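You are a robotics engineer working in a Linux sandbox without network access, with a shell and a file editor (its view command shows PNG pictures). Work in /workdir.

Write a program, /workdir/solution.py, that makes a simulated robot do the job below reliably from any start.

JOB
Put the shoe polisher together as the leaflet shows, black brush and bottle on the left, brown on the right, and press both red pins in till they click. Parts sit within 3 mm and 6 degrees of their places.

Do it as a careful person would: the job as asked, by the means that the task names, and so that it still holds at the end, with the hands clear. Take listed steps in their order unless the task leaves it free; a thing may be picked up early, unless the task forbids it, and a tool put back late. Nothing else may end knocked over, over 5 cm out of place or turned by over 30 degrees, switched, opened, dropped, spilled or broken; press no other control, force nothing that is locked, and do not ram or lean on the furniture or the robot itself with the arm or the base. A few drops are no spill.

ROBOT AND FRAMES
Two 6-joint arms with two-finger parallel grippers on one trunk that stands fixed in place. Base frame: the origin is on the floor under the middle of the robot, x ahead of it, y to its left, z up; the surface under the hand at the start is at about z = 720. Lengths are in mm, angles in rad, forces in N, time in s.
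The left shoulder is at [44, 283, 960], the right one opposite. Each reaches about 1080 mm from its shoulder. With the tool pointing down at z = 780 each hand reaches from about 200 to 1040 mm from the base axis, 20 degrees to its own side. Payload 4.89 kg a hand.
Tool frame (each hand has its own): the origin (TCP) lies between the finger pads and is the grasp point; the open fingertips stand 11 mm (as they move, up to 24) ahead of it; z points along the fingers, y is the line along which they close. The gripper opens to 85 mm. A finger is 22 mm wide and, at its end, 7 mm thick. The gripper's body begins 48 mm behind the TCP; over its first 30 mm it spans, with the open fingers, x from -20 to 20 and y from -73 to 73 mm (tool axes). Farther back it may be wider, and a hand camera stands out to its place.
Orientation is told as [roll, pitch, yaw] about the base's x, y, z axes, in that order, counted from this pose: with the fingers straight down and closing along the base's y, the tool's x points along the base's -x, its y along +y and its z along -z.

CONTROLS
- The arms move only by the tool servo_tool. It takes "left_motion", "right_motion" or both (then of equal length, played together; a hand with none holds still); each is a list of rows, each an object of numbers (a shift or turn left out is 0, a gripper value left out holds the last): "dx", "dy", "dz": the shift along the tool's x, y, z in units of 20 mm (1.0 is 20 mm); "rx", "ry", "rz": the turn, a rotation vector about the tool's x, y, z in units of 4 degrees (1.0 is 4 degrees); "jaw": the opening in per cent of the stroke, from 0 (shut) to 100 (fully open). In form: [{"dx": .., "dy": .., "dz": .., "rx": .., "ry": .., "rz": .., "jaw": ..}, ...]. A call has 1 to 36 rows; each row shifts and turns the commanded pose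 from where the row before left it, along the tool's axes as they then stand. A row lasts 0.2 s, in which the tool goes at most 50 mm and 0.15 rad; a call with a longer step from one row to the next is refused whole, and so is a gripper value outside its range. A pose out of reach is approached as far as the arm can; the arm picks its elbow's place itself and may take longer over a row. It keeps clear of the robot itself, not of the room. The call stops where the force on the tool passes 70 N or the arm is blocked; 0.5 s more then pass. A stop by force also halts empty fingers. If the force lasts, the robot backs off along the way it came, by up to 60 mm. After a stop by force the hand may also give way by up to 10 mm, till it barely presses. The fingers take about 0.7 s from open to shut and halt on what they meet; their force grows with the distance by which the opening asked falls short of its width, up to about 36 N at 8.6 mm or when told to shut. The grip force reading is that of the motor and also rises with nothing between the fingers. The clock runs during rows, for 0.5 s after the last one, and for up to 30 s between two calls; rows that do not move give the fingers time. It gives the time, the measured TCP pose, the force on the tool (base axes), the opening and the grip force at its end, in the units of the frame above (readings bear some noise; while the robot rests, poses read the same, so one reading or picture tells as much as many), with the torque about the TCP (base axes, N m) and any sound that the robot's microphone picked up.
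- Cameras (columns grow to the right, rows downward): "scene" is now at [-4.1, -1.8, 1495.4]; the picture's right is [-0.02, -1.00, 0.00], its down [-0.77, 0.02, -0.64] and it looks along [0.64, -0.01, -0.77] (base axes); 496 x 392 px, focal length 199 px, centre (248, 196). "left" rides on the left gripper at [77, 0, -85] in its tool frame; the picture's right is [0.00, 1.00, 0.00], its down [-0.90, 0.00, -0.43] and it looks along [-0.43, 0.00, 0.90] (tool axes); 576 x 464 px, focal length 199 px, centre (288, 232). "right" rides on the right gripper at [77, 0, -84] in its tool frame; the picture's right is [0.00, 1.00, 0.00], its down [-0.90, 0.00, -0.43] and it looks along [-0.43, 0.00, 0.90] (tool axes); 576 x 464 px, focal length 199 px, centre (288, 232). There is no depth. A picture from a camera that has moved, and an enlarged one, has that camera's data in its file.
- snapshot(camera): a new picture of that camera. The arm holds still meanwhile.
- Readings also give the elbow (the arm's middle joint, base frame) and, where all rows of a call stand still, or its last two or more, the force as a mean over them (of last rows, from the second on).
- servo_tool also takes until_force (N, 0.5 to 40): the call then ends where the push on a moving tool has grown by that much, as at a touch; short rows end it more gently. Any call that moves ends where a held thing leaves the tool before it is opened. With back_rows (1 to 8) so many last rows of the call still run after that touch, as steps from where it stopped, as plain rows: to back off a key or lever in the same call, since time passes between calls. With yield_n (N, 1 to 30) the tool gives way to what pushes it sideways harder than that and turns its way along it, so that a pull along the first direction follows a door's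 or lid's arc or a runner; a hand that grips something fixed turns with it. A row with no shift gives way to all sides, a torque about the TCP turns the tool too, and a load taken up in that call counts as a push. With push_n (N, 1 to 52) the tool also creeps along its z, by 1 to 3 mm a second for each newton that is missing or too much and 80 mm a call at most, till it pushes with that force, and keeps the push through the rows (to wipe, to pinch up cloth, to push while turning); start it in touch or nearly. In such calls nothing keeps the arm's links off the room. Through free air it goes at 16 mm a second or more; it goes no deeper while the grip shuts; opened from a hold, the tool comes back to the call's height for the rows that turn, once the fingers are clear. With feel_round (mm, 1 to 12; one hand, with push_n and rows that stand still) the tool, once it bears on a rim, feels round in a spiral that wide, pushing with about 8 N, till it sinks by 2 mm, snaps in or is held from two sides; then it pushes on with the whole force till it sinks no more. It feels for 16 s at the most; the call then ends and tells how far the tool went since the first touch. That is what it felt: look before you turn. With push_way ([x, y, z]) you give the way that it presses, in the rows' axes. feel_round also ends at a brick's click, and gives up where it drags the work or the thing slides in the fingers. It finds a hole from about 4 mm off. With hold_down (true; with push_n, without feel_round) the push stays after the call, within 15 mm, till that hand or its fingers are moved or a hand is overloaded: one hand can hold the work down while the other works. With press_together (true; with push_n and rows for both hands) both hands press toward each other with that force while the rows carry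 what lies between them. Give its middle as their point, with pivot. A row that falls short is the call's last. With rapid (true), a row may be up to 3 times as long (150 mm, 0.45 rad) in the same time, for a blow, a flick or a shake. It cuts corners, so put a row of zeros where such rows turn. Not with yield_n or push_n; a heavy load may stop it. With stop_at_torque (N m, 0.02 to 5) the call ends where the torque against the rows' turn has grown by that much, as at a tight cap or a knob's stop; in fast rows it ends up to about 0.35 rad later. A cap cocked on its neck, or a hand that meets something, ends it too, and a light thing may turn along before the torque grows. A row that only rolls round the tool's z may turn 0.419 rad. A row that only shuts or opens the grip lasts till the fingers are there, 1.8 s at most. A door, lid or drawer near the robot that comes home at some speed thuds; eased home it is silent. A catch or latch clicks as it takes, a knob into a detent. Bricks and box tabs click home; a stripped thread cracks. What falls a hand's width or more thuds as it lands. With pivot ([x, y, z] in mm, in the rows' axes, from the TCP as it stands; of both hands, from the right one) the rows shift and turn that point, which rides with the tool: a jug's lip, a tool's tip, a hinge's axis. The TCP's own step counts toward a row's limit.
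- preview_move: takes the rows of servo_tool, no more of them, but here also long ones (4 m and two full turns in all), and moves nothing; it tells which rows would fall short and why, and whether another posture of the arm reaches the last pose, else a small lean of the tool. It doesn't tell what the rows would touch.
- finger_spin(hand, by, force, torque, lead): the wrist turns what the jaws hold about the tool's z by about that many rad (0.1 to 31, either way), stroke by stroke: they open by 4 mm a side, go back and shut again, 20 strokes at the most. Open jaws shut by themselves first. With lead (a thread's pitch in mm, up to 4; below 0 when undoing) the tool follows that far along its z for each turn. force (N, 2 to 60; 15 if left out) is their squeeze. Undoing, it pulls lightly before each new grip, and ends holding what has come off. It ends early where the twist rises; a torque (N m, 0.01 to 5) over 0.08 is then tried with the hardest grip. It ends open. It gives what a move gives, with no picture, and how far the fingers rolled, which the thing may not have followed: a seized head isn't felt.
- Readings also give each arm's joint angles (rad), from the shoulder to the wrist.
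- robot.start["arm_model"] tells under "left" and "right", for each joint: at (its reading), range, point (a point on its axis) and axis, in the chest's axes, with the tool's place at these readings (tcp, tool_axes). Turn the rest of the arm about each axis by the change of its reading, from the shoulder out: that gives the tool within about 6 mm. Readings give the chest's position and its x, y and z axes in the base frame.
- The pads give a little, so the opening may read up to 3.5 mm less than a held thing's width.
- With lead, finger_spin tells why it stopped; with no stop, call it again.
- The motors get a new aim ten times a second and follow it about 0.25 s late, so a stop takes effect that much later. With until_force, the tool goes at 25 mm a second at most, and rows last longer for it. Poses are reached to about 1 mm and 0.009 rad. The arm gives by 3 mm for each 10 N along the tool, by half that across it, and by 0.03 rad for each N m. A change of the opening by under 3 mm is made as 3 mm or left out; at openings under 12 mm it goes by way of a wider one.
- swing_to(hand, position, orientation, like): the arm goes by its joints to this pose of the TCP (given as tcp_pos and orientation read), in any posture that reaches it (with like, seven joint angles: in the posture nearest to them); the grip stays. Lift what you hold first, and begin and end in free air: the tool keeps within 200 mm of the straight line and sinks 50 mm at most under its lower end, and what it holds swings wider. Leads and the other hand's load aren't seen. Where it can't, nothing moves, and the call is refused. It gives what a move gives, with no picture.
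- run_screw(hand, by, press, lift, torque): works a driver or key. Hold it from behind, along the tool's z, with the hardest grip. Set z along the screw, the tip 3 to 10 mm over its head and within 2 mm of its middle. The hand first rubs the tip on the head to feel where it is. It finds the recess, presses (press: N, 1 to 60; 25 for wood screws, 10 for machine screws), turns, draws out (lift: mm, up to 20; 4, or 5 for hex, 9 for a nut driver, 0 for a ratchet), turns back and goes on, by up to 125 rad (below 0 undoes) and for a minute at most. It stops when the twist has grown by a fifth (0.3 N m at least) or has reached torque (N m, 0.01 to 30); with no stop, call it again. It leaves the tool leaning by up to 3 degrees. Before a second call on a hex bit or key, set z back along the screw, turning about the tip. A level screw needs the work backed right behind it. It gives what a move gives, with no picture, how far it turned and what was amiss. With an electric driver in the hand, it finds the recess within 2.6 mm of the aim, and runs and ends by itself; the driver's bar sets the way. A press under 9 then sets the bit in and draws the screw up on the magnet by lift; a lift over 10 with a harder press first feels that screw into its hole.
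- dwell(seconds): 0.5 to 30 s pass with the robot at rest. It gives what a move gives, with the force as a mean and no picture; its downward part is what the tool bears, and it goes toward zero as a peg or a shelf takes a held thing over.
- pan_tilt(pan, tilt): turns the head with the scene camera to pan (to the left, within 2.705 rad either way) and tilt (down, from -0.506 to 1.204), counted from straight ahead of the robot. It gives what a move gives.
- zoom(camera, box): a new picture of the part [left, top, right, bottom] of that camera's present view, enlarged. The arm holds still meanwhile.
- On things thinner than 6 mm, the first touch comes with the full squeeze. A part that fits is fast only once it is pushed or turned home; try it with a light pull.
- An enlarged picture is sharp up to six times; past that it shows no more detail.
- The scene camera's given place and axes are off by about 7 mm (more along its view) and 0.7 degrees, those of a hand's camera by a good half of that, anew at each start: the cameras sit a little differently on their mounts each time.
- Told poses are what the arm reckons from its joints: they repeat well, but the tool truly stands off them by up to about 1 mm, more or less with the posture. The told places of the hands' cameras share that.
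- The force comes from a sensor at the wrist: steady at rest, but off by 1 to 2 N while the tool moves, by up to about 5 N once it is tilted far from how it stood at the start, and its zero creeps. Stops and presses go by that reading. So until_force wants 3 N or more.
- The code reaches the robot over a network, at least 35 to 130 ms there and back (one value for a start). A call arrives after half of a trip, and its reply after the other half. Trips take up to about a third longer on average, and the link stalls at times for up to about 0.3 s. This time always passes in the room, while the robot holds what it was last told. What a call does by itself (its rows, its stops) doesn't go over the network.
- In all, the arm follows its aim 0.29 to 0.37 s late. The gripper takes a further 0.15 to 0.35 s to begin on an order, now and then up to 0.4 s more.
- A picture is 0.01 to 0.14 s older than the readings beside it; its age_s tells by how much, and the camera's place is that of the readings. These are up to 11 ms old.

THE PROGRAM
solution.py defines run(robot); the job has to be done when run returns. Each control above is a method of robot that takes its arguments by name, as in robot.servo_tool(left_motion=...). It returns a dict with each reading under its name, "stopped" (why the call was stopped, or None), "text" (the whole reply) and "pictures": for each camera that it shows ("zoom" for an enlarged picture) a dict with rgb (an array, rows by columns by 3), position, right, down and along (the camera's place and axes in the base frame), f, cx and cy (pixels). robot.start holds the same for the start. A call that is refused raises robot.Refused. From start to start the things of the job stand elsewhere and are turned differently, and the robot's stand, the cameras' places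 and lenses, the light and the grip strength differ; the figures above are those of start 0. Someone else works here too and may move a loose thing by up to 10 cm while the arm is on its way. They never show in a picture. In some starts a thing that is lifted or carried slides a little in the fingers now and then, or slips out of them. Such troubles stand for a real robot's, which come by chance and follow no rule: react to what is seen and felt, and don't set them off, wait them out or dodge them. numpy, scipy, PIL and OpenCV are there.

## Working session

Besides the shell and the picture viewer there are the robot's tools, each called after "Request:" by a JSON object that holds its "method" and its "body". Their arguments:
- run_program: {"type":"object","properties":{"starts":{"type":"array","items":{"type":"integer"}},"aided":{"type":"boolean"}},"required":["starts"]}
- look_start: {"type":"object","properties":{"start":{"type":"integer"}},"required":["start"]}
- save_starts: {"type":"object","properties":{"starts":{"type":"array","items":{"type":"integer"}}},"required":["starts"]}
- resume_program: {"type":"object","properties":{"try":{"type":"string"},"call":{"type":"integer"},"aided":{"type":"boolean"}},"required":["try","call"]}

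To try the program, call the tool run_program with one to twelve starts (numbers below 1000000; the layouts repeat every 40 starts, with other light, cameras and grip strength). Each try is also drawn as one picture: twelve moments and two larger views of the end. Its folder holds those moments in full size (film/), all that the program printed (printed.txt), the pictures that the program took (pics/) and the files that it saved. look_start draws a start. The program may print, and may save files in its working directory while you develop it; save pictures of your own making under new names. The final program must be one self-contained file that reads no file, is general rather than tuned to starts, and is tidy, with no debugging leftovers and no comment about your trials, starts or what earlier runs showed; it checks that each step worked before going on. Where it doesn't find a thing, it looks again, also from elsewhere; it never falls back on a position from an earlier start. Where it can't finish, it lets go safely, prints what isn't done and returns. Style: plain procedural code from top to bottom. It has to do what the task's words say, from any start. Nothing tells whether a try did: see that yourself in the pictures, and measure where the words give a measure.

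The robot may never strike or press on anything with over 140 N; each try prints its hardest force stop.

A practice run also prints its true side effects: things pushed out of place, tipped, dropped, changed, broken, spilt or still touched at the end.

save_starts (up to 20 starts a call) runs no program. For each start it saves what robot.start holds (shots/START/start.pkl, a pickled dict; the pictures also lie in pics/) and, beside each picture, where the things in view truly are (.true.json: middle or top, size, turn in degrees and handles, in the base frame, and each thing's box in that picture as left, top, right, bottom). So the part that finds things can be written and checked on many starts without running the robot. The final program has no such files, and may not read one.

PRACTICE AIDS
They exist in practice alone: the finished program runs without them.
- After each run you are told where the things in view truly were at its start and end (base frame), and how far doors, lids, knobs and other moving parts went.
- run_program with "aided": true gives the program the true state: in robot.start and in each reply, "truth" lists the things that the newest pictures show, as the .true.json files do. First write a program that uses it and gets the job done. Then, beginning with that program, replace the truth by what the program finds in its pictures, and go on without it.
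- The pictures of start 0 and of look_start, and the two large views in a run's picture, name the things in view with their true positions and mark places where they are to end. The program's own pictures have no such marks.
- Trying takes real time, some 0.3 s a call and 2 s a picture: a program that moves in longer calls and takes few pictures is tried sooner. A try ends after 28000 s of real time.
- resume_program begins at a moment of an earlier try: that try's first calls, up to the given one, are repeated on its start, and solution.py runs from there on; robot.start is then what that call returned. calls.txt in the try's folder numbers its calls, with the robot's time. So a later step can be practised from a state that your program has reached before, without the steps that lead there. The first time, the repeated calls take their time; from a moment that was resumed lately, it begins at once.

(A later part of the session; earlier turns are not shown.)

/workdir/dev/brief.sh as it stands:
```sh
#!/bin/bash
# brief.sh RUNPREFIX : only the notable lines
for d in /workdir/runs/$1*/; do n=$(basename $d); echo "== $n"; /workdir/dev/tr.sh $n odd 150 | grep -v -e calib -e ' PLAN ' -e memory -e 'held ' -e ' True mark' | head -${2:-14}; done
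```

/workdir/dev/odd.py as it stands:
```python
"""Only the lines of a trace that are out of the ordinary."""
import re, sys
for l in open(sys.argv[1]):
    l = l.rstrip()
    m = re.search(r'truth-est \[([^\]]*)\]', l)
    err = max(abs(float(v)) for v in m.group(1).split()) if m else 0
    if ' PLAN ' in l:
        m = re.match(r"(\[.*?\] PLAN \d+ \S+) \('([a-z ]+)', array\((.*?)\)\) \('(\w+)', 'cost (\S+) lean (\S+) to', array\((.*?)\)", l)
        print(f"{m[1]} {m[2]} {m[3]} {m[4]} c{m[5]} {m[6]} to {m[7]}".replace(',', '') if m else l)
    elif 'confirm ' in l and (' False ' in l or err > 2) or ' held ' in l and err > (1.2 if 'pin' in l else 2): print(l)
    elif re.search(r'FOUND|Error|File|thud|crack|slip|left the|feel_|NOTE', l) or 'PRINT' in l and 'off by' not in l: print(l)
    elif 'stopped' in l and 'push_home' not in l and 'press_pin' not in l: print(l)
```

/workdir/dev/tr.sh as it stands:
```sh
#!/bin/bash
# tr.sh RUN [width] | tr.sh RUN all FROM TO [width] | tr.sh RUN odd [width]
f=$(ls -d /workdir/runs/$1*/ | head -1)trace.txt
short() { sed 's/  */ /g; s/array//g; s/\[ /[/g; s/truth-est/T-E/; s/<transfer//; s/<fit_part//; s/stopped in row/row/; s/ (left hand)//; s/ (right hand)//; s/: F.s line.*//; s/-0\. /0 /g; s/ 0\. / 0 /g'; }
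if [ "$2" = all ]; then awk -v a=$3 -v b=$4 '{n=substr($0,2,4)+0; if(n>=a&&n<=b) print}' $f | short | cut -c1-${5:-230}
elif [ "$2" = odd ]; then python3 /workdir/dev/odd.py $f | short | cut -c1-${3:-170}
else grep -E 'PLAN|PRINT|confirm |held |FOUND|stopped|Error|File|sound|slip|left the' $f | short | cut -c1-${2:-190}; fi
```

Request:
{"method": "run_program", "body": {"starts": [104,120,121,122,123,124,126,127], "aided": true}}

```text
start 104: the program ran to its end; ended at 1250 s after 591 calls; force stops 0; side effects: none; picture: runs/039_start104/film.png
truly, at the start (base frame, mm): metal flange middle [685.0, 270.0, 747.0], turned 0.0 degrees; black brush wheel middle [795.0, 315.0, 772.0], turned 0.0 degrees; yellow spacer middle [685.0, 370.0, 742.0], turned 180.0 degrees; felt buff middle [795.0, 382.0, 771.0], turned -1.0 degrees; metal flange middle [685.0, 320.0, 747.0], turned 0.0 degrees; green splash guard middle [863.0, 39.0, 736.0], turned -17.0 degrees; black cream bottle middle [628.0, 310.0, 766.0], turned 61.0 degrees; metal flange middle [685.0, -310.0, 747.0], turned 0.0 degrees; brown brush wheel middle [795.0, -355.0, 772.0], turned 0.0 degrees; yellow spacer middle [685.0, -410.0, 742.0], turned 180.0 degrees; felt buff middle [795.0, -422.0, 771.0], turned -1.0 degrees; metal flange middle [685.0, -360.0, 747.0], turned 0.0 degrees; green splash guard middle [880.0, -148.0, 735.0], turned 152.0 degrees; brown cream bottle middle [559.0, -201.0, 766.0], turned -177.0 degrees; red locking pin middle [575.0, 386.0, 736.0], turned -116.0 degrees; red locking pin middle [569.0, -372.0, 736.0], turned -149.0 degrees
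truly, at the end (base frame, mm): metal flange middle [700.0, 58.0, 795.0], turned 0.0 degrees; black brush wheel middle [700.0, 77.0, 795.0], turned 0.0 degrees; yellow spacer middle [700.0, 100.0, 795.0], turned -180.0 degrees; felt buff middle [700.0, 119.0, 795.0], turned 180.0 degrees; metal flange middle [700.0, 134.0, 795.0], turned 0.0 degrees; green splash guard middle [736.0, 95.0, 803.0], turned -90.0 degrees; black cream bottle middle [700.0, 9.0, 844.0], turned 60.0 degrees; metal flange middle [700.0, -98.0, 795.0], turned 180.0 degrees; brown brush wheel middle [700.0, -117.0, 795.0], turned 0.0 degrees; yellow spacer middle [700.0, -140.0, 795.0], turned 0.0 degrees; felt buff middle [700.0, -159.0, 795.0], turned 0.0 degrees; metal flange middle [700.0, -174.0, 795.0], turned -180.0 degrees; green splash guard middle [736.0, -137.0, 803.0], turned -90.0 degrees; brown cream bottle middle [701.0, -49.0, 844.0], turned -179.0 degrees; red locking pin middle [700.0, 146.0, 799.0], turned 135.0 degrees; red locking pin middle [700.0, -187.0, 799.0], turned -150.0 degrees

start 120: the program ran to its end; ended at 1167 s after 557 calls; force stops 0; side effects: none; picture: runs/039_start120/film.png
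truly, at the start (base frame, mm): metal flange middle [585.0, 220.0, 747.0], turned 0.0 degrees; black brush wheel middle [695.0, 265.0, 772.0], turned 0.0 degrees; yellow spacer middle [585.0, 320.0, 742.0], turned 180.0 degrees; felt buff middle [695.0, 332.0, 771.0], turned 0.0 degrees; metal flange middle [585.0, 270.0, 747.0], turned 0.0 degrees; green splash guard middle [719.0, 173.0, 789.0], turned -90.0 degrees; black cream bottle middle [459.0, 200.0, 766.0], turned 112.0 degrees; metal flange middle [585.0, -360.0, 747.0], turned 0.0 degrees; brown brush wheel middle [695.0, -406.0, 772.0], turned 0.0 degrees; yellow spacer middle [585.0, -460.0, 742.0], turned 180.0 degrees; felt buff middle [695.0, -472.0, 771.0], turned 0.0 degrees; metal flange middle [585.0, -410.0, 747.0], turned 0.0 degrees; green splash guard middle [703.0, -315.0, 736.0], turned 10.0 degrees; brown cream bottle middle [534.0, -320.0, 766.0], turned -96.0 degrees; red locking pin middle [502.0, 380.0, 731.0], turned -177.0 degrees; red locking pin middle [497.0, -440.0, 736.0], turned 18.0 degrees
truly, at the end (base frame, mm): metal flange middle [600.0, 8.0, 795.0], turned 180.0 degrees; black brush wheel middle [600.0, 27.0, 795.0], turned 180.0 degrees; yellow spacer middle [600.0, 50.0, 795.0], turned 180.0 degrees; felt buff middle [600.0, 69.0, 795.0], turned 180.0 degrees; metal flange middle [600.0, 84.0, 795.0], turned 180.0 degrees; green splash guard middle [636.0, 46.0, 803.0], turned -90.0 degrees; black cream bottle middle [600.0, -42.0, 844.0], turned -180.0 degrees; metal flange middle [600.0, -148.0, 795.0], turned 180.0 degrees; brown brush wheel middle [600.0, -167.0, 795.0], turned 0.0 degrees; yellow spacer middle [600.0, -190.0, 795.0], turned 180.0 degrees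; felt buff middle [600.0, -209.0, 795.0], turned 180.0 degrees; metal flange middle [600.0, -224.0, 795.0], turned 0.0 degrees; green splash guard middle [636.0, -187.0, 803.0], turned -90.0 degrees; brown cream bottle middle [601.0, -99.0, 844.0], turned -91.0 degrees; red locking pin middle [600.0, 96.0, 799.0], turned -1.0 degrees; red locking pin middle [600.0, -237.0, 799.0], turned -138.0 degrees
The black bottle slipped out of the fingers.

start 121: the program ran to its end; ended at 1223 s after 588 calls; force stops 0; side effects: none; picture: runs/039_start121/film.png
truly, at the start (base frame, mm): metal flange middle [685.0, 320.0, 747.0], turned 0.0 degrees; black brush wheel middle [795.0, 365.0, 772.0], turned 0.0 degrees; yellow spacer middle [685.0, 420.0, 742.0], turned 180.0 degrees; felt buff middle [795.0, 432.0, 771.0], turned 1.0 degrees; metal flange middle [685.0, 370.0, 747.0], turned 0.0 degrees; green splash guard middle [541.0, 320.0, 731.0], turned -72.0 degrees; black cream bottle middle [560.0, 209.0, 766.0], turned -65.0 degrees; metal flange middle [685.0, -260.0, 747.0], turned 0.0 degrees; brown brush wheel middle [795.0, -305.0, 772.0], turned 0.0 degrees; yellow spacer middle [685.0, -360.0, 742.0], turned 180.0 degrees; felt buff middle [795.0, -372.0, 771.0], turned 1.0 degrees; metal flange middle [685.0, -310.0, 747.0], turned 0.0 degrees; green splash guard middle [858.0, -109.0, 736.0], turned 12.0 degrees; brown cream bottle middle [573.0, -291.0, 766.0], turned -145.0 degrees; red locking pin middle [598.0, 258.0, 736.0], turned 119.0 degrees; red locking pin middle [586.0, -357.0, 736.0], turned 47.0 degrees
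truly, at the end (base frame, mm): metal flange middle [700.0, 108.0, 795.0], turned 180.0 degrees; black brush wheel middle [700.0, 127.0, 795.0], turned 0.0 degrees; yellow spacer middle [700.0, 150.0, 795.0], turned 0.0 degrees; felt buff middle [700.0, 169.0, 795.0], turned 180.0 degrees; metal flange middle [700.0, 184.0, 795.0], turned 0.0 degrees; green splash guard middle [736.0, 146.0, 803.0], turned -90.0 degrees; black cream bottle middle [700.0, 59.0, 844.0], turned -66.0 degrees; metal flange middle [700.0, -48.0, 795.0], turned 180.0 degrees; brown brush wheel middle [700.0, -67.0, 795.0], turned 0.0 degrees; yellow spacer middle [700.0, -90.0, 795.0], turned 180.0 degrees; felt buff middle [700.0, -109.0, 795.0], turned 0.0 degrees; metal flange middle [700.0, -124.0, 795.0], turned 0.0 degrees; green splash guard middle [736.0, -86.0, 803.0], turned -90.0 degrees; brown cream bottle middle [700.0, 1.0, 844.0], turned -151.0 degrees; red locking pin middle [700.0, 196.0, 799.0], turned 106.0 degrees; red locking pin middle [700.0, -137.0, 799.0], turned -106.0 degrees

start 122: the program ran to its end; ended at 1217 s after 568 calls; force stops 0; side effects: none; picture: runs/039_start122/film.png
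truly, at the start (base frame, mm): metal flange middle [685.0, 220.0, 747.0], turned 0.0 degrees; black brush wheel middle [795.0, 265.0, 772.0], turned 0.0 degrees; yellow spacer middle [685.0, 320.0, 742.0], turned -180.0 degrees; felt buff middle [795.0, 332.0, 771.0], turned 0.0 degrees; metal flange middle [685.0, 270.0, 747.0], turned 0.0 degrees; green splash guard middle [819.0, 173.0, 789.0], turned -90.0 degrees; black cream bottle middle [529.0, 171.0, 766.0], turned 147.0 degrees; metal flange middle [685.0, -360.0, 747.0], turned 0.0 degrees; brown brush wheel middle [795.0, -405.0, 772.0], turned 0.0 degrees; yellow spacer middle [685.0, -460.0, 742.0], turned -180.0 degrees; felt buff middle [795.0, -472.0, 771.0], turned 0.0 degrees; metal flange middle [685.0, -410.0, 747.0], turned 0.0 degrees; green splash guard middle [819.0, -313.0, 789.0], turned -90.0 degrees; brown cream bottle middle [645.0, -299.0, 766.0], turned -48.0 degrees; red locking pin middle [597.0, 330.0, 736.0], turned -81.0 degrees; red locking pin middle [605.0, -384.0, 736.0], turned 151.0 degrees
truly, at the end (base frame, mm): metal flange middle [700.0, 8.0, 795.0], turned 0.0 degrees; black brush wheel middle [700.0, 27.0, 795.0], turned -180.0 degrees; yellow spacer middle [700.0, 50.0, 795.0], turned 0.0 degrees; felt buff middle [700.0, 69.0, 795.0], turned -180.0 degrees; metal flange middle [700.0, 84.0, 795.0], turned 0.0 degrees; green splash guard middle [736.0, 46.0, 803.0], turned -90.0 degrees; black cream bottle middle [701.0, -42.0, 844.0], turned 151.0 degrees; metal flange middle [700.0, -148.0, 795.0], turned -180.0 degrees; brown brush wheel middle [700.0, -167.0, 795.0], turned -180.0 degrees; yellow spacer middle [700.0, -190.0, 795.0], turned -180.0 degrees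; felt buff middle [700.0, -209.0, 795.0], turned 0.0 degrees; metal flange middle [700.0, -224.0, 795.0], turned 0.0 degrees; green splash guard middle [736.0, -186.0, 803.0], turned -90.0 degrees; brown cream bottle middle [701.0, -99.0, 844.0], turned -52.0 degrees; red locking pin middle [700.0, 96.0, 799.0], turned 60.0 degrees; red locking pin middle [700.0, -237.0, 799.0], turned -105.0 degrees

start 123: the program ran to its end; ended at 1357 s after 624 calls; force stops 0; side effects: none; picture: runs/039_start123/film.png
truly, at the start (base frame, mm): metal flange middle [635.0, 320.0, 747.0], turned 0.0 degrees; black brush wheel middle [745.0, 365.0, 772.0], turned 0.0 degrees; yellow spacer middle [635.0, 420.0, 742.0], turned 180.0 degrees; felt buff middle [745.0, 432.0, 771.0], turned 3.0 degrees; metal flange middle [635.0, 370.0, 747.0], turned 0.0 degrees; green splash guard middle [831.0, 45.0, 734.0], turned -5.0 degrees; black cream bottle middle [506.0, 216.0, 766.0], turned 44.0 degrees; metal flange middle [635.0, -260.0, 747.0], turned 0.0 degrees; brown brush wheel middle [745.0, -305.0, 772.0], turned 0.0 degrees; yellow spacer middle [635.0, -360.0, 742.0], turned 180.0 degrees; felt buff middle [745.0, -372.0, 771.0], turned 3.0 degrees; metal flange middle [635.0, -310.0, 747.0], turned 0.0 degrees; green splash guard middle [689.0, -205.0, 736.0], turned -105.0 degrees; brown cream bottle middle [558.0, -266.0, 766.0], turned -129.0 degrees; red locking pin middle [445.0, 304.0, 738.0], turned -162.0 degrees; red locking pin middle [573.0, -393.0, 736.0], turned 158.0 degrees
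truly, at the end (base frame, mm): metal flange middle [650.0, 108.0, 795.0], turned 0.0 degrees; black brush wheel middle [650.0, 127.0, 795.0], turned 180.0 degrees; yellow spacer middle [650.0, 150.0, 795.0], turned 180.0 degrees; felt buff middle [650.0, 169.0, 795.0], turned 180.0 degrees; metal flange middle [650.0, 184.0, 795.0], turned 0.0 degrees; green splash guard middle [686.0, 146.0, 803.0], turned -90.0 degrees; black cream bottle middle [651.0, 59.0, 844.0], turned 49.0 degrees; metal flange middle [650.0, -48.0, 795.0], turned 180.0 degrees; brown brush wheel middle [650.0, -67.0, 795.0], turned 180.0 degrees; yellow spacer middle [650.0, -90.0, 795.0], turned 0.0 degrees; felt buff middle [650.0, -109.0, 795.0], turned 180.0 degrees; metal flange middle [650.0, -124.0, 795.0], turned 180.0 degrees; green splash guard middle [686.0, -86.0, 803.0], turned -90.0 degrees; brown cream bottle middle [650.0, 1.0, 844.0], turned -136.0 degrees; red locking pin middle [650.0, 196.0, 799.0], turned 45.0 degrees; red locking pin middle [650.0, -137.0, 799.0], turned -105.0 degrees

start 124: the program ran to its end; ended at 1500 s after 707 calls; force stops 0; side effects: none; picture: runs/039_start124/film.png
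truly, at the start (base frame, mm): metal flange middle [585.0, 320.0, 747.0], turned 0.0 degrees; black brush wheel middle [695.0, 365.0, 772.0], turned 0.0 degrees; yellow spacer middle [585.0, 420.0, 742.0], turned 180.0 degrees; felt buff middle [695.0, 432.0, 771.0], turned 0.0 degrees; metal flange middle [585.0, 370.0, 747.0], turned 0.0 degrees; green splash guard middle [624.0, 272.0, 736.0], turned -75.0 degrees; black cream bottle middle [448.0, 237.0, 766.0], turned 75.0 degrees; metal flange middle [585.0, -262.0, 748.0], turned 90.0 degrees; brown brush wheel middle [695.0, -305.0, 772.0], turned 0.0 degrees; yellow spacer middle [585.0, -360.0, 742.0], turned 180.0 degrees; felt buff middle [695.0, -372.0, 771.0], turned 0.0 degrees; metal flange middle [585.0, -310.0, 747.0], turned 0.0 degrees; green splash guard middle [639.0, -211.0, 750.0], turned -76.0 degrees; brown cream bottle middle [526.0, -246.0, 766.0], turned -4.0 degrees; red locking pin middle [537.0, -354.0, 736.0], turned 40.0 degrees; leaflet middle [937.0, 153.0, 853.0], turned -89.0 degrees
truly, at the end (base frame, mm): metal flange middle [600.0, 108.0, 795.0], turned 0.0 degrees; black brush wheel middle [600.0, 127.0, 795.0], turned 0.0 degrees; yellow spacer middle [600.0, 150.0, 795.0], turned 180.0 degrees; felt buff middle [600.0, 169.0, 795.0], turned 180.0 degrees; metal flange middle [600.0, 184.0, 795.0], turned 0.0 degrees; green splash guard middle [636.0, 146.0, 803.0], turned -90.0 degrees; black cream bottle middle [600.0, 58.0, 844.0], turned 80.0 degrees; metal flange middle [600.0, -48.0, 795.0], turned 0.0 degrees; brown brush wheel middle [600.0, -67.0, 795.0], turned 180.0 degrees; yellow spacer middle [600.0, -90.0, 795.0], turned 180.0 degrees; felt buff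 middle [600.0, -109.0, 795.0], turned 0.0 degrees; metal flange middle [600.0, -124.0, 795.0], turned 180.0 degrees; green splash guard middle [636.0, -86.0, 803.0], turned -90.0 degrees; brown cream bottle middle [601.0, 2.0, 844.0], turned 1.0 degrees; red locking pin middle [600.0, -137.0, 799.0], turned 164.0 degrees; nailbrush middle [515.0, -550.0, 741.0], turned -84.0 degrees
The pin slipped out of the fingers.

start 126: the program ran to its end; ended at 1183 s after 570 calls; force stops 0; side effects: none; picture: runs/039_start126/film.png
truly, at the start (base frame, mm): metal flange middle [635.0, 220.0, 747.0], turned 0.0 degrees; black brush wheel middle [745.0, 265.0, 772.0], turned 0.0 degrees; yellow spacer middle [635.0, 320.0, 742.0], turned 180.0 degrees; felt buff middle [745.0, 332.0, 771.0], turned -1.0 degrees; metal flange middle [635.0, 270.0, 747.0], turned 0.0 degrees; green splash guard middle [844.0, 156.0, 733.0], turned 173.0 degrees; black cream bottle middle [537.0, 201.0, 766.0], turned -115.0 degrees; metal flange middle [635.0, -360.0, 747.0], turned 0.0 degrees; brown brush wheel middle [745.0, -405.0, 772.0], turned 0.0 degrees; yellow spacer middle [635.0, -460.0, 742.0], turned 180.0 degrees; felt buff middle [745.0, -472.0, 771.0], turned -1.0 degrees; metal flange middle [635.0, -410.0, 747.0], turned 0.0 degrees; green splash guard middle [815.0, -151.0, 737.0], turned 24.0 degrees; brown cream bottle middle [545.0, -353.0, 766.0], turned -64.0 degrees; red locking pin middle [478.0, 232.0, 736.0], turned -53.0 degrees; red locking pin middle [514.0, -544.0, 727.0], turned -66.0 degrees
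truly, at the end (base frame, mm): metal flange middle [650.0, 8.0, 795.0], turned 180.0 degrees; black brush wheel middle [650.0, 27.0, 795.0], turned 180.0 degrees; yellow spacer middle [650.0, 50.0, 795.0], turned 180.0 degrees; felt buff middle [650.0, 69.0, 795.0], turned 180.0 degrees; metal flange middle [650.0, 84.0, 795.0], turned 0.0 degrees; green splash guard middle [686.0, 46.0, 803.0], turned -90.0 degrees; black cream bottle middle [651.0, -41.0, 844.0], turned -120.0 degrees; metal flange middle [650.0, -148.0, 795.0], turned 180.0 degrees; brown brush wheel middle [650.0, -167.0, 795.0], turned 180.0 degrees; yellow spacer middle [650.0, -190.0, 795.0], turned 180.0 degrees; felt buff middle [650.0, -209.0, 795.0], turned 180.0 degrees; metal flange middle [650.0, -224.0, 795.0], turned 0.0 degrees; green splash guard middle [686.0, -186.0, 803.0], turned -90.0 degrees; brown cream bottle middle [651.0, -99.0, 844.0], turned -69.0 degrees; red locking pin middle [650.0, 96.0, 799.0], turned 105.0 degrees; red locking pin middle [650.0, -237.0, 799.0], turned 16.0 degrees

start 127: the program ran to its end; ended at 1255 s after 588 calls; force stops 0; side effects: none; picture: runs/039_start127/film.png
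truly, at the start (base frame, mm): metal flange middle [735.0, 170.0, 747.0], turned 0.0 degrees; black brush wheel middle [845.0, 215.0, 772.0], turned 0.0 degrees; yellow spacer middle [735.0, 270.0, 742.0], turned 180.0 degrees; felt buff middle [845.0, 282.0, 771.0], turned 1.0 degrees; metal flange middle [735.0, 220.0, 747.0], turned 0.0 degrees; green splash guard middle [904.0, -41.0, 732.0], turned -130.0 degrees; black cream bottle middle [566.0, 149.0, 766.0], turned 123.0 degrees; metal flange middle [735.0, -410.0, 747.0], turned 0.0 degrees; brown brush wheel middle [845.0, -455.0, 772.0], turned -5.0 degrees; yellow spacer middle [735.0, -510.0, 742.0], turned 180.0 degrees; felt buff middle [845.0, -522.0, 771.0], turned 1.0 degrees; metal flange middle [735.0, -460.0, 747.0], turned 0.0 degrees; green splash guard middle [847.0, -370.0, 744.0], turned 29.0 degrees; brown cream bottle middle [628.0, -332.0, 766.0], turned 34.0 degrees; red locking pin middle [601.0, 270.0, 736.0], turned 40.0 degrees; red locking pin middle [619.0, -506.0, 736.0], turned 54.0 degrees
truly, at the end (base frame, mm): metal flange middle [750.0, -42.0, 795.0], turned 0.0 degrees; black brush wheel middle [750.0, -23.0, 795.0], turned 0.0 degrees; yellow spacer middle [750.0, 0.0, 795.0], turned 180.0 degrees; felt buff middle [750.0, 19.0, 795.0], turned 180.0 degrees; metal flange middle [750.0, 35.0, 795.0], turned 179.0 degrees; green splash guard middle [786.0, -5.0, 803.0], turned -90.0 degrees; black cream bottle middle [750.0, -91.0, 844.0], turned 125.0 degrees; metal flange middle [750.0, -198.0, 795.0], turned 0.0 degrees; brown brush wheel middle [750.0, -217.0, 795.0], turned 0.0 degrees; yellow spacer middle [750.0, -240.0, 795.0], turned 0.0 degrees; felt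 buff middle [750.0, -259.0, 795.0], turned 0.0 degrees; metal flange middle [750.0, -274.0, 795.0], turned 0.0 degrees; green splash guard middle [786.0, -237.0, 803.0], turned -90.0 degrees; brown cream bottle middle [750.0, -150.0, 844.0], turned 37.0 degrees; red locking pin middle [750.0, 46.0, 799.0], turned -164.0 degrees; red locking pin middle [750.0, -287.0, 799.0], turned -135.0 degrees
```

```bash
cd /workdir && dev/brief.sh 039 14; dev/tr.sh 039_start124 | grep -i pin | cut -c1-170
```

```text
== 039_start104
[58 102.7] FOUND 60.0s missing {'stand': 1}
[342 745.2] r bring_home<carry_out 2 rows push_=6 feel_=2.5 p [-9.3 -184.9 98. ] miss [0.3 -0.5 -8.4] F [1.2, -2.1, 1.0] gap 14.0 the right tool went 
== 039_start120
[58 100.9] FOUND 60.1s missing {'stand': 2}
[340 728.9] r bring_home<carry_out 2 rows push_=6 feel_=2.5 p [-9.1 -185.3 94.5] miss [0.6 -0.1 -7.6] F [-0.8, -1.0, 7.0] gap 13.5 the right tool went
[409 869.0] PRINT The black bottle slipped out of the fingers.
[409 869.0] NOTE forget None ['black bottle'] transfer<carry_out<assemble
[413 874.0] NOTE search 0
[424 897.4] FOUND 1.1s missing {'stand': 2}
== 039_start121
[57 101.8] FOUND 51.7s missing {}
[525 1105.3] NOTE look again guard [-159.2 290.6 2.3] 0.00 transfer<carry_out<assemble
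== 039_start122
[58 103.5] FOUND 60.2s missing {'stand': 2}
== 039_start123
[59 103.8] FOUND 46.9s missing {}
[137 290.3] NOTE secure False ['black brush'] carry_out<assemble<_run_code
[427 917.7] NOTE look again pin [-204.9 274.7 0.5] 0.00 transfer<carry_out<assemble
[476 1044.7] l bring_home<carry_out 2 rows push_=6 feel_=2.5 p [9.8 186.5 92.3] miss [-0.1 0.2 -7. ] F [0.4, -1.6, 0.0] gap 13.7 the left tool went si
== 039_start124
[68 113.3] FOUND 62.7s missing {}
[392 821.5] PRINT The pin slipped out of the fingers.
[392 821.5] NOTE forget None ['pin'] transfer<carry_out<assemble
[396 824.9] NOTE search 0
[406 843.0] FOUND 0.8s missing {}
[431 898.5] l bring_home<carry_out 2 rows push_=6 feel_=2.5 p [-11. 187.3 93.3] miss [-0.7 0.3 -8.4] F [3.6, 1.2, 1.8] gap 13.7 the left tool went sin
[450 948.4] l bring_home<carry_out 2 rows push_=6 feel_=2.5 p [-1. 190. 93.9] miss [0.1 -0.1 -8.1] F [1.5, 0.8, 2.0] gap 13.7 the left tool went since
[526 1117.7] NOTE press_pin False ['pin'] secure<carry_out<assemble
[533 1132.8] NOTE push_ring True ['flange'] secure<carry_out<assemble
[533 1132.8] NOTE secure False ['pin'] carry_out<assemble<_run_code
[681 1443.7] r bring_home<carry_out 2 rows push_=10.0 feel_=4 p [30.7 -112.4 142.1] miss [-0.5 3.3 -23.8] F [0.4, -1.0, 1.6] gap 36.0 the right tool w
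== 039_start126
[58 99.8] FOUND 49.1s missing {}
== 039_start127
[55 100.5] FOUND 51.3s missing {}
[380 819.6] confirm pin [138, 139] False mark 0.39 [-155.5 397.1 6.9] moved [0. 0 0.] axis [-67. 74. -3.] (T-E [16.8 -63.7 -0.2] tilt 90)
[380 819.6] NOTE forget None ['pin'] approach<carry_out
[384 824.7] NOTE search 0
[394 842.5] FOUND 2.9s missing {}
[379 796.5] PLAN 12 1.8s ('pin', ([-57. , -391. , 6.4])) ('right', 'cost 2.7 lean 58/38 to', ([0. , -167.4, 89.8]), 'grip', ([-8.5, 0 , 21.5]), 22, 26, '')
[383 805.6] confirm pin [140, 141] True mark 0.85 [-57. -390.8 6.4] moved [0 0.2 0 ] axis [65. -76. 1.] (T-E [0.5 -0.7 0.6] tilt 90)
[392 821.5] PRINT The pin slipped out of the fingers.
[410 851.8] confirm pin [151, 152] True mark 0.78 [-46.9 -361.7 7.2] moved [-0.3 0 0.3] axis [67. -74. 0.] (T-E [0.6 -0.7 -0.2] tilt 90)
[414 856.4] PLAN 14 1.8s ('pin', ([-180. , 319.7, 6.5])) ('left', 'cost 2.6 lean 47/48 to', ([0. , 167.4, 89.8]), 'grip', ([-8.5, 0 , 21.5]), 30, 26, '')
[418 864.9] confirm pin [156, 157] True mark 0.85 [-180.6 319.7 6.8] moved [-0.6 0 0.3] axis [99. 17. 1.] (T-E [1.5 0.1 0.3] tilt 90)
[427 884.8] held pin change [-0.9 -0.5 -0.9] [-0.2 0.4 0.6] (T-E [0.5 0.1 0.6] tilt 3)
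[435 904.9] held pin change [-0.2 1.7 -0.8] [-0.5 8.8 -0.8] (T-E [0.2 -2.5 -0.7] tilt 3)
[441 920.8] held pin change [1.8 -0.2 1.1] [0.8 -6. -0.9] (T-E [-0.7 -1.4 0.7] tilt 10)
[446 934.5] held pin change [-0.7 0 0.7] [0.8 0 -0.5] (T-E [0.1 -0.4 0.5] tilt 4)
[455 956.5] held pin change [-0.1 0.2 0 ] [0.2 0.8 -0.4] (T-E [0.1 -0.2 0.2] tilt 3)
[466 982.4] confirm pin [168, 169] True mark 0.81 [-0.1 166.8 80. ] moved [-0.1 0.3 0.2] axis [1. 1. 100.] (T-E [0.2 -0.7 0 ] tilt 0)
[470 986.5] PLAN 15 18.8s ('pin', ([-46.9, -361.7, 7.2])) ('right', 'cost 1.6 lean 0/0 to', ([-110., -420., 11.]), 'grip', ([0. , -10. , 18.9]), 44, 48, '')
[474 1011.2] confirm pin [173, 174] True mark 0.78 [-46.3 -361.5 6.2] moved [0.6 0.2 -1.1] axis [69. -73. -0.] (T-E [0.1 -0.8 0.8] tilt 90)
[489 1040.1] confirm pin [175, 176] True mark 0.88 [-111.5 -420.1 6.8] moved [-1.6 -0.3 -1.6] axis [100. 0 -0.] (T-E [0.5 0.1 0.2] tilt 90)
[493 1045.9] PLAN 16 1.2s ('pin', ([-111.5, -420.1, 6.8])) ('right', 'cost 2.5 lean 45/48 to', ([0. , -167.4, 89.8]), 'grip', ([-8.5, 0 , 21.5]), 30, 26, '')
[497 1054.4] confirm pin [180, 181] True mark 0.86 [-111.9 -420.1 6.6] moved [-0.5 0 -0.2] axis [100. -1. -1.] (T-E [0.9 0 0.3] tilt 90)
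[506 1074.6] held pin change [1.1 -0.1 -3. ] [-0.7 -1.7 0.7] (T-E [0.4 0.8 0.5] tilt 4)
[518 1097.5] held pin change [-1. 0.6 0.7] [0.1 3.7 -0.2] (T-E [-0.4 -0.6 0.7] tilt 1)
[525 1116.4] r press_pin<secure<carry_out 22 rows until=35 p [2.2 -170.2 123.3] miss [2.2 0.3 24.9] F [0.1, -1.0, 3.4] gap 0.0 row 18
[529 1122.1] confirm pin [186, 187] True mark 0.82 [0.8 -167.8 91.2] moved [0.8 -1.3 0.5] axis [4. -5. 100.] (T-E [0.6 0.3 0.8] tilt 3)
[537 1137.2] PLAN 17 0.2s ('pin', ([0.8, -167.8, 91.2])) ('right', 'cost 0.7 lean 3/3 to', ([0. , -167.4, 89.8]), 'grip', ([0. , 0 , 21.8]), 30, 26, '')
[541 1144.2] confirm pin [191, 192] True mark 0.84 [0.8 -167.6 90.6] moved [0.1 0.2 -0.6] axis [3. -6. 100.] (T-E [0.5 0.1 1.4] tilt 4)
[550 1159.9] held pin change [0.5 1. -0.5] [1.4 0.2 0 ] (T-E [0. -0.1 0.6] tilt 3)
[558 1178.6] held pin change [0.8 0.7 0.4] [-0.7 -2.6 0 ] (T-E [1.1 0.6 1.1] tilt 3)
[569 1203.2] confirm pin [197, 198] True mark 0.85 [-0.1 -166.5 79.5] moved [-0.1 0 -0.3] axis [0. -1. 100.] (T-E [0.1 -0.5 0.5] tilt 0)
```

View /workdir/runs/039_start124/film.png

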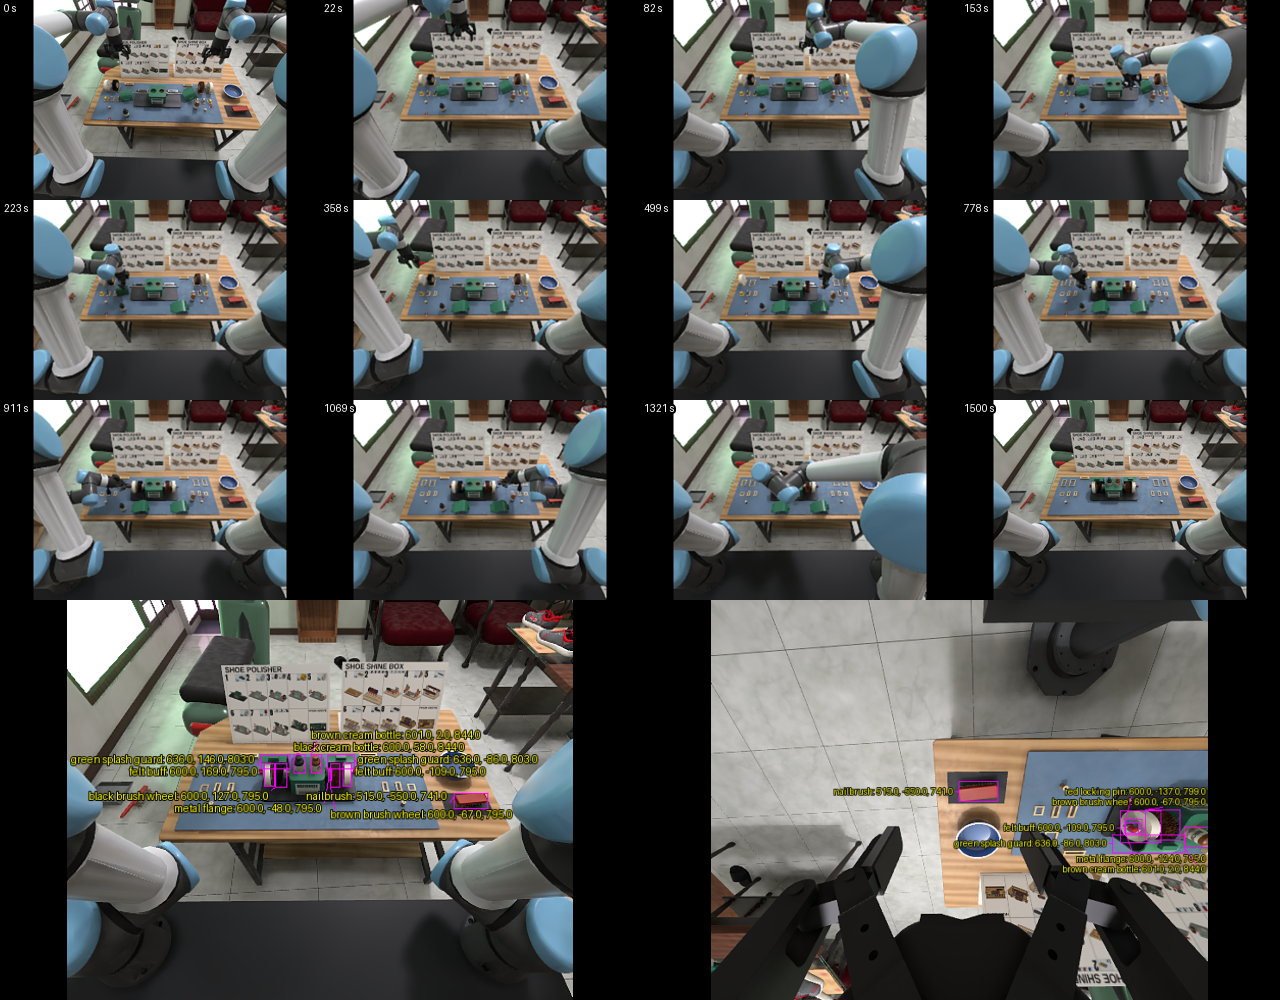

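```bash
cd /workdir && dev/tr.sh 039_start123 all 122 165 200 | grep -v ' look ' | cut -c1-175 | head -45
```

```text
[122 259.2] l take<carry_out 4 rows until=6 p [95.3 333.4 88.2] miss [0.6 0.2 0 ] F [-0.3, -0.6, 0.0] gap 46.4 
[123 261.5] l set_jaw<take 5 rows jaw0 p [95.3 333.5 87.9] miss [0.5 0.3 -0.3] F [-0.3, -0.5, 0.1] gap 30.4 
[124 263.4] l take<carry_out 6 rows until=20 p [95.1 333.4 118.2] miss [0.4 0.2 0 ] F [-0.2, -0.8, -1.1] gap 30.4 
[125 266.1] l travel<line_up<bring_home 10 rows p [0.9 210.1 109.8] miss [0.3 -0.4 -0.9] F [0.1, -0.7, -0.4] gap 30.4 
[126 272.2] r travel<go_to_see<peek 26 rows jaw85 p [60.1 109.7 144.9] miss [2.8 -0.8 0.6] F [-1.2, -2.7, 0.2] gap 85.3 
[127 273.3] r travel<go_to_see<peek 2 rows p [58.3 109.5 144.9] miss [1. -1. 0.6] F [-0.3, -2.4, 0.6] gap 85.3 
[129 273.3] held black brush change [-0.6 0.4 -0.5] [0.6 -0.1 -0.6] (T-E [-0.7 -0.7 -0.5] tilt 90)
[130 279.9] r travel<park<use 26 rows p [-248.8 -629.4 370.6] miss [0.1 -0.4 -0.1] F [0.1, 0.7, -0.6] gap 85.3 
[132 283.3] l line_up<bring_home 4 rows p [-0.2 202. 114.4] miss [-0.2 0.3 4.2] F [-0.2, -0.4, -0.3] gap 0.0 
[133 284.6] l let_go<carry_out 3 rows p [-0.4 202.2 134.1] miss [-0.2 0.5 -0.3] F [-0.3, -0.8, -0.1] gap 0.0 
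[134 286.2] l let_go<carry_out 4 rows p [0.2 200.8 169.4] miss [0.5 -0.3 0 ] F [-0.6, -0.3, -0.5] gap 0.0 
[136 290.3] l travel<go_to_see<peek 16 rows jaw85 p [0.9 317.6 148.4] miss [0.3 0.4 0.3] F [-0.4, -1.4, -1.2] gap 84.8 
[137 290.3] confirm black brush [54, 55] True mark 0.39 [-0.7 208.8 73.5] moved [-0.5 5.7 3.4] axis [5. -99. -12.] (T-E [1.7 1.2 -28.5] tilt 90)
[137 290.3] NOTE secure False ['black brush'] carry_out<assemble<_run_code
[138 294.6] l travel<park<head_views 16 rows p [-251.1 571.1 371.3] miss [-0.7 0.3 -0.4] F [0.0, -1.0, -0.3] gap 84.8 
[141 294.6] watch 3 gu95 gu85 bu87 bu87 bl39 br69 bl84 br74 sp80 sp71 pi65 pi68 fl75 fl67
[141 294.6] PLAN 3 0.1s ('black brush', ([-0.7, 208.8, 73.5])) ('left', 'cost 0.7 lean 7/0 to', ([0., 97., 66.]), 'grip', ([0., 0., 45.]), 46, 37, '')
[142 299.2] l travel<side_view<approach 15 rows jaw46 p [-3.1 255.5 225. ] miss [-0.2 -0.3 -0.3] F [-0.3, -0.5, 0.0] gap 46.0 
[144 301.1] l travel<approach 5 rows jaw46 p [-0.3 197.1 172.6] miss [-0.1 0.3 -0.2] F [-0.2, -0.6, 0.0] gap 46.0 
[145 301.1] confirm black brush [59, 60] True mark 0.64 [1.3 211. 43.2] moved [2. 2.1 -30.4] axis [3. 100. -3.] (T-E [-0.3 -1. 1.8] tilt 90)
[146 304.0] l travel<approach 4 rows jaw38 p [1.6 213.8 143.3] miss [0.2 0.1 0.2] F [-0.7, -0.6, 0.0] gap 38.0 
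[147 304.0] confirm black brush [60, 61] True mark 0.73 [1. 209. 43.2] moved [-0.4 -1.9 0 ] axis [-5. 100. 3.] (T-E [0. 1. 1.8] tilt 90)
[148 305.4] l take<carry_out 1 rows jaw38 p [1.4 206.9 128.1] miss [0.4 0 0. ] F [-0.4, -0.6, 0.1] gap 38.0 
[149 307.2] l take<carry_out 5 rows until=6 p [1.5 208. 101.4] miss [0.5 0.4 0.3] F [-0.3, -0.6, 0.1] gap 38.0 
[150 308.7] l take<carry_out 4 rows until=6 p [1.2 208. 92.8] miss [0.2 0.2 -0.3] F [-0.4, -0.7, 0.3] gap 38.0 
[151 310.8] l set_jaw<take 4 rows jaw0 p [1.2 208. 93. ] miss [0.2 0.2 -0.1] F [-0.2, -0.6, 0.5] gap 30.0 
[152 312.7] l take<carry_out 6 rows until=20 p [1.1 208.1 122.6] miss [0.1 0.3 -0.5] F [-0.3, -0.6, -0.8] gap 30.0 
[153 314.1] l travel<line_up<bring_home 3 rows p [0. 210.5 116. ] miss [-0.3 0 0.1] F [-0.4, -0.6, -0.9] gap 30.0 
[154 319.9] r travel<go_to_see<peek 25 rows jaw85 p [0.7 95.6 145. ] miss [2.1 -0.8 -0.3] F [-2.3, -2.7, 0.8] gap 85.3 
[156 319.9] held black brush change [0. 0.6 -0.4] [-1.3 -0.1 -0.4] (T-E [0.2 -1.3 0.5] tilt 89)
[157 326.3] r travel<park<use 25 rows p [-250.3 -629.2 371.2] miss [-1.4 -0.2 0.5] F [0.5, 1.3, 0.1] gap 85.3 
[158 327.8] l line_up<bring_home 4 rows p [-0.1 203.3 115.2] miss [-0.4 0.2 -0.3] F [-0.5, -0.1, -1.1] gap 30.0 
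[159 330.5] l push_home<bring_home 28 rows until=10.0 p [0.5 179.5 115.5] miss [0.2 86.4 0 ] F [-0.7, -0.7, -0.9] gap 30.0 row 10
[160 331.4] l push_home<bring_home 1 rows p [0.4 179.6 115.5] miss [0.3 0.1 0.3] F [-0.5, -0.3, -1.1] gap 30.0 
[161 336.6] l push_home<bring_home 20 rows until=10.0 p [-0.1 97.9 115.5] miss [-0.3 3.4 0.2] F [0.3, 2.0, -0.1] gap 30.0 row 20
[162 338.3] l set_jaw<let_go 3 rows jaw42 p [-0.1 97.7 115.7] miss [-0.3 -0.2 0.4] F [-0.4, -0.5, -0.3] gap 42.4 
[163 339.6] l let_go<carry_out 3 rows p [-0.4 97.9 135.7] miss [-0.6 -0.5 0.4] F [-0.7, -0.8, -0.2] gap 42.4 
[164 340.9] l let_go<carry_out 3 rows p [-0.7 99. 171.5] miss [-0.8 -0.2 1.2] F [-0.6, -0.4, -0.2] gap 42.4 
```

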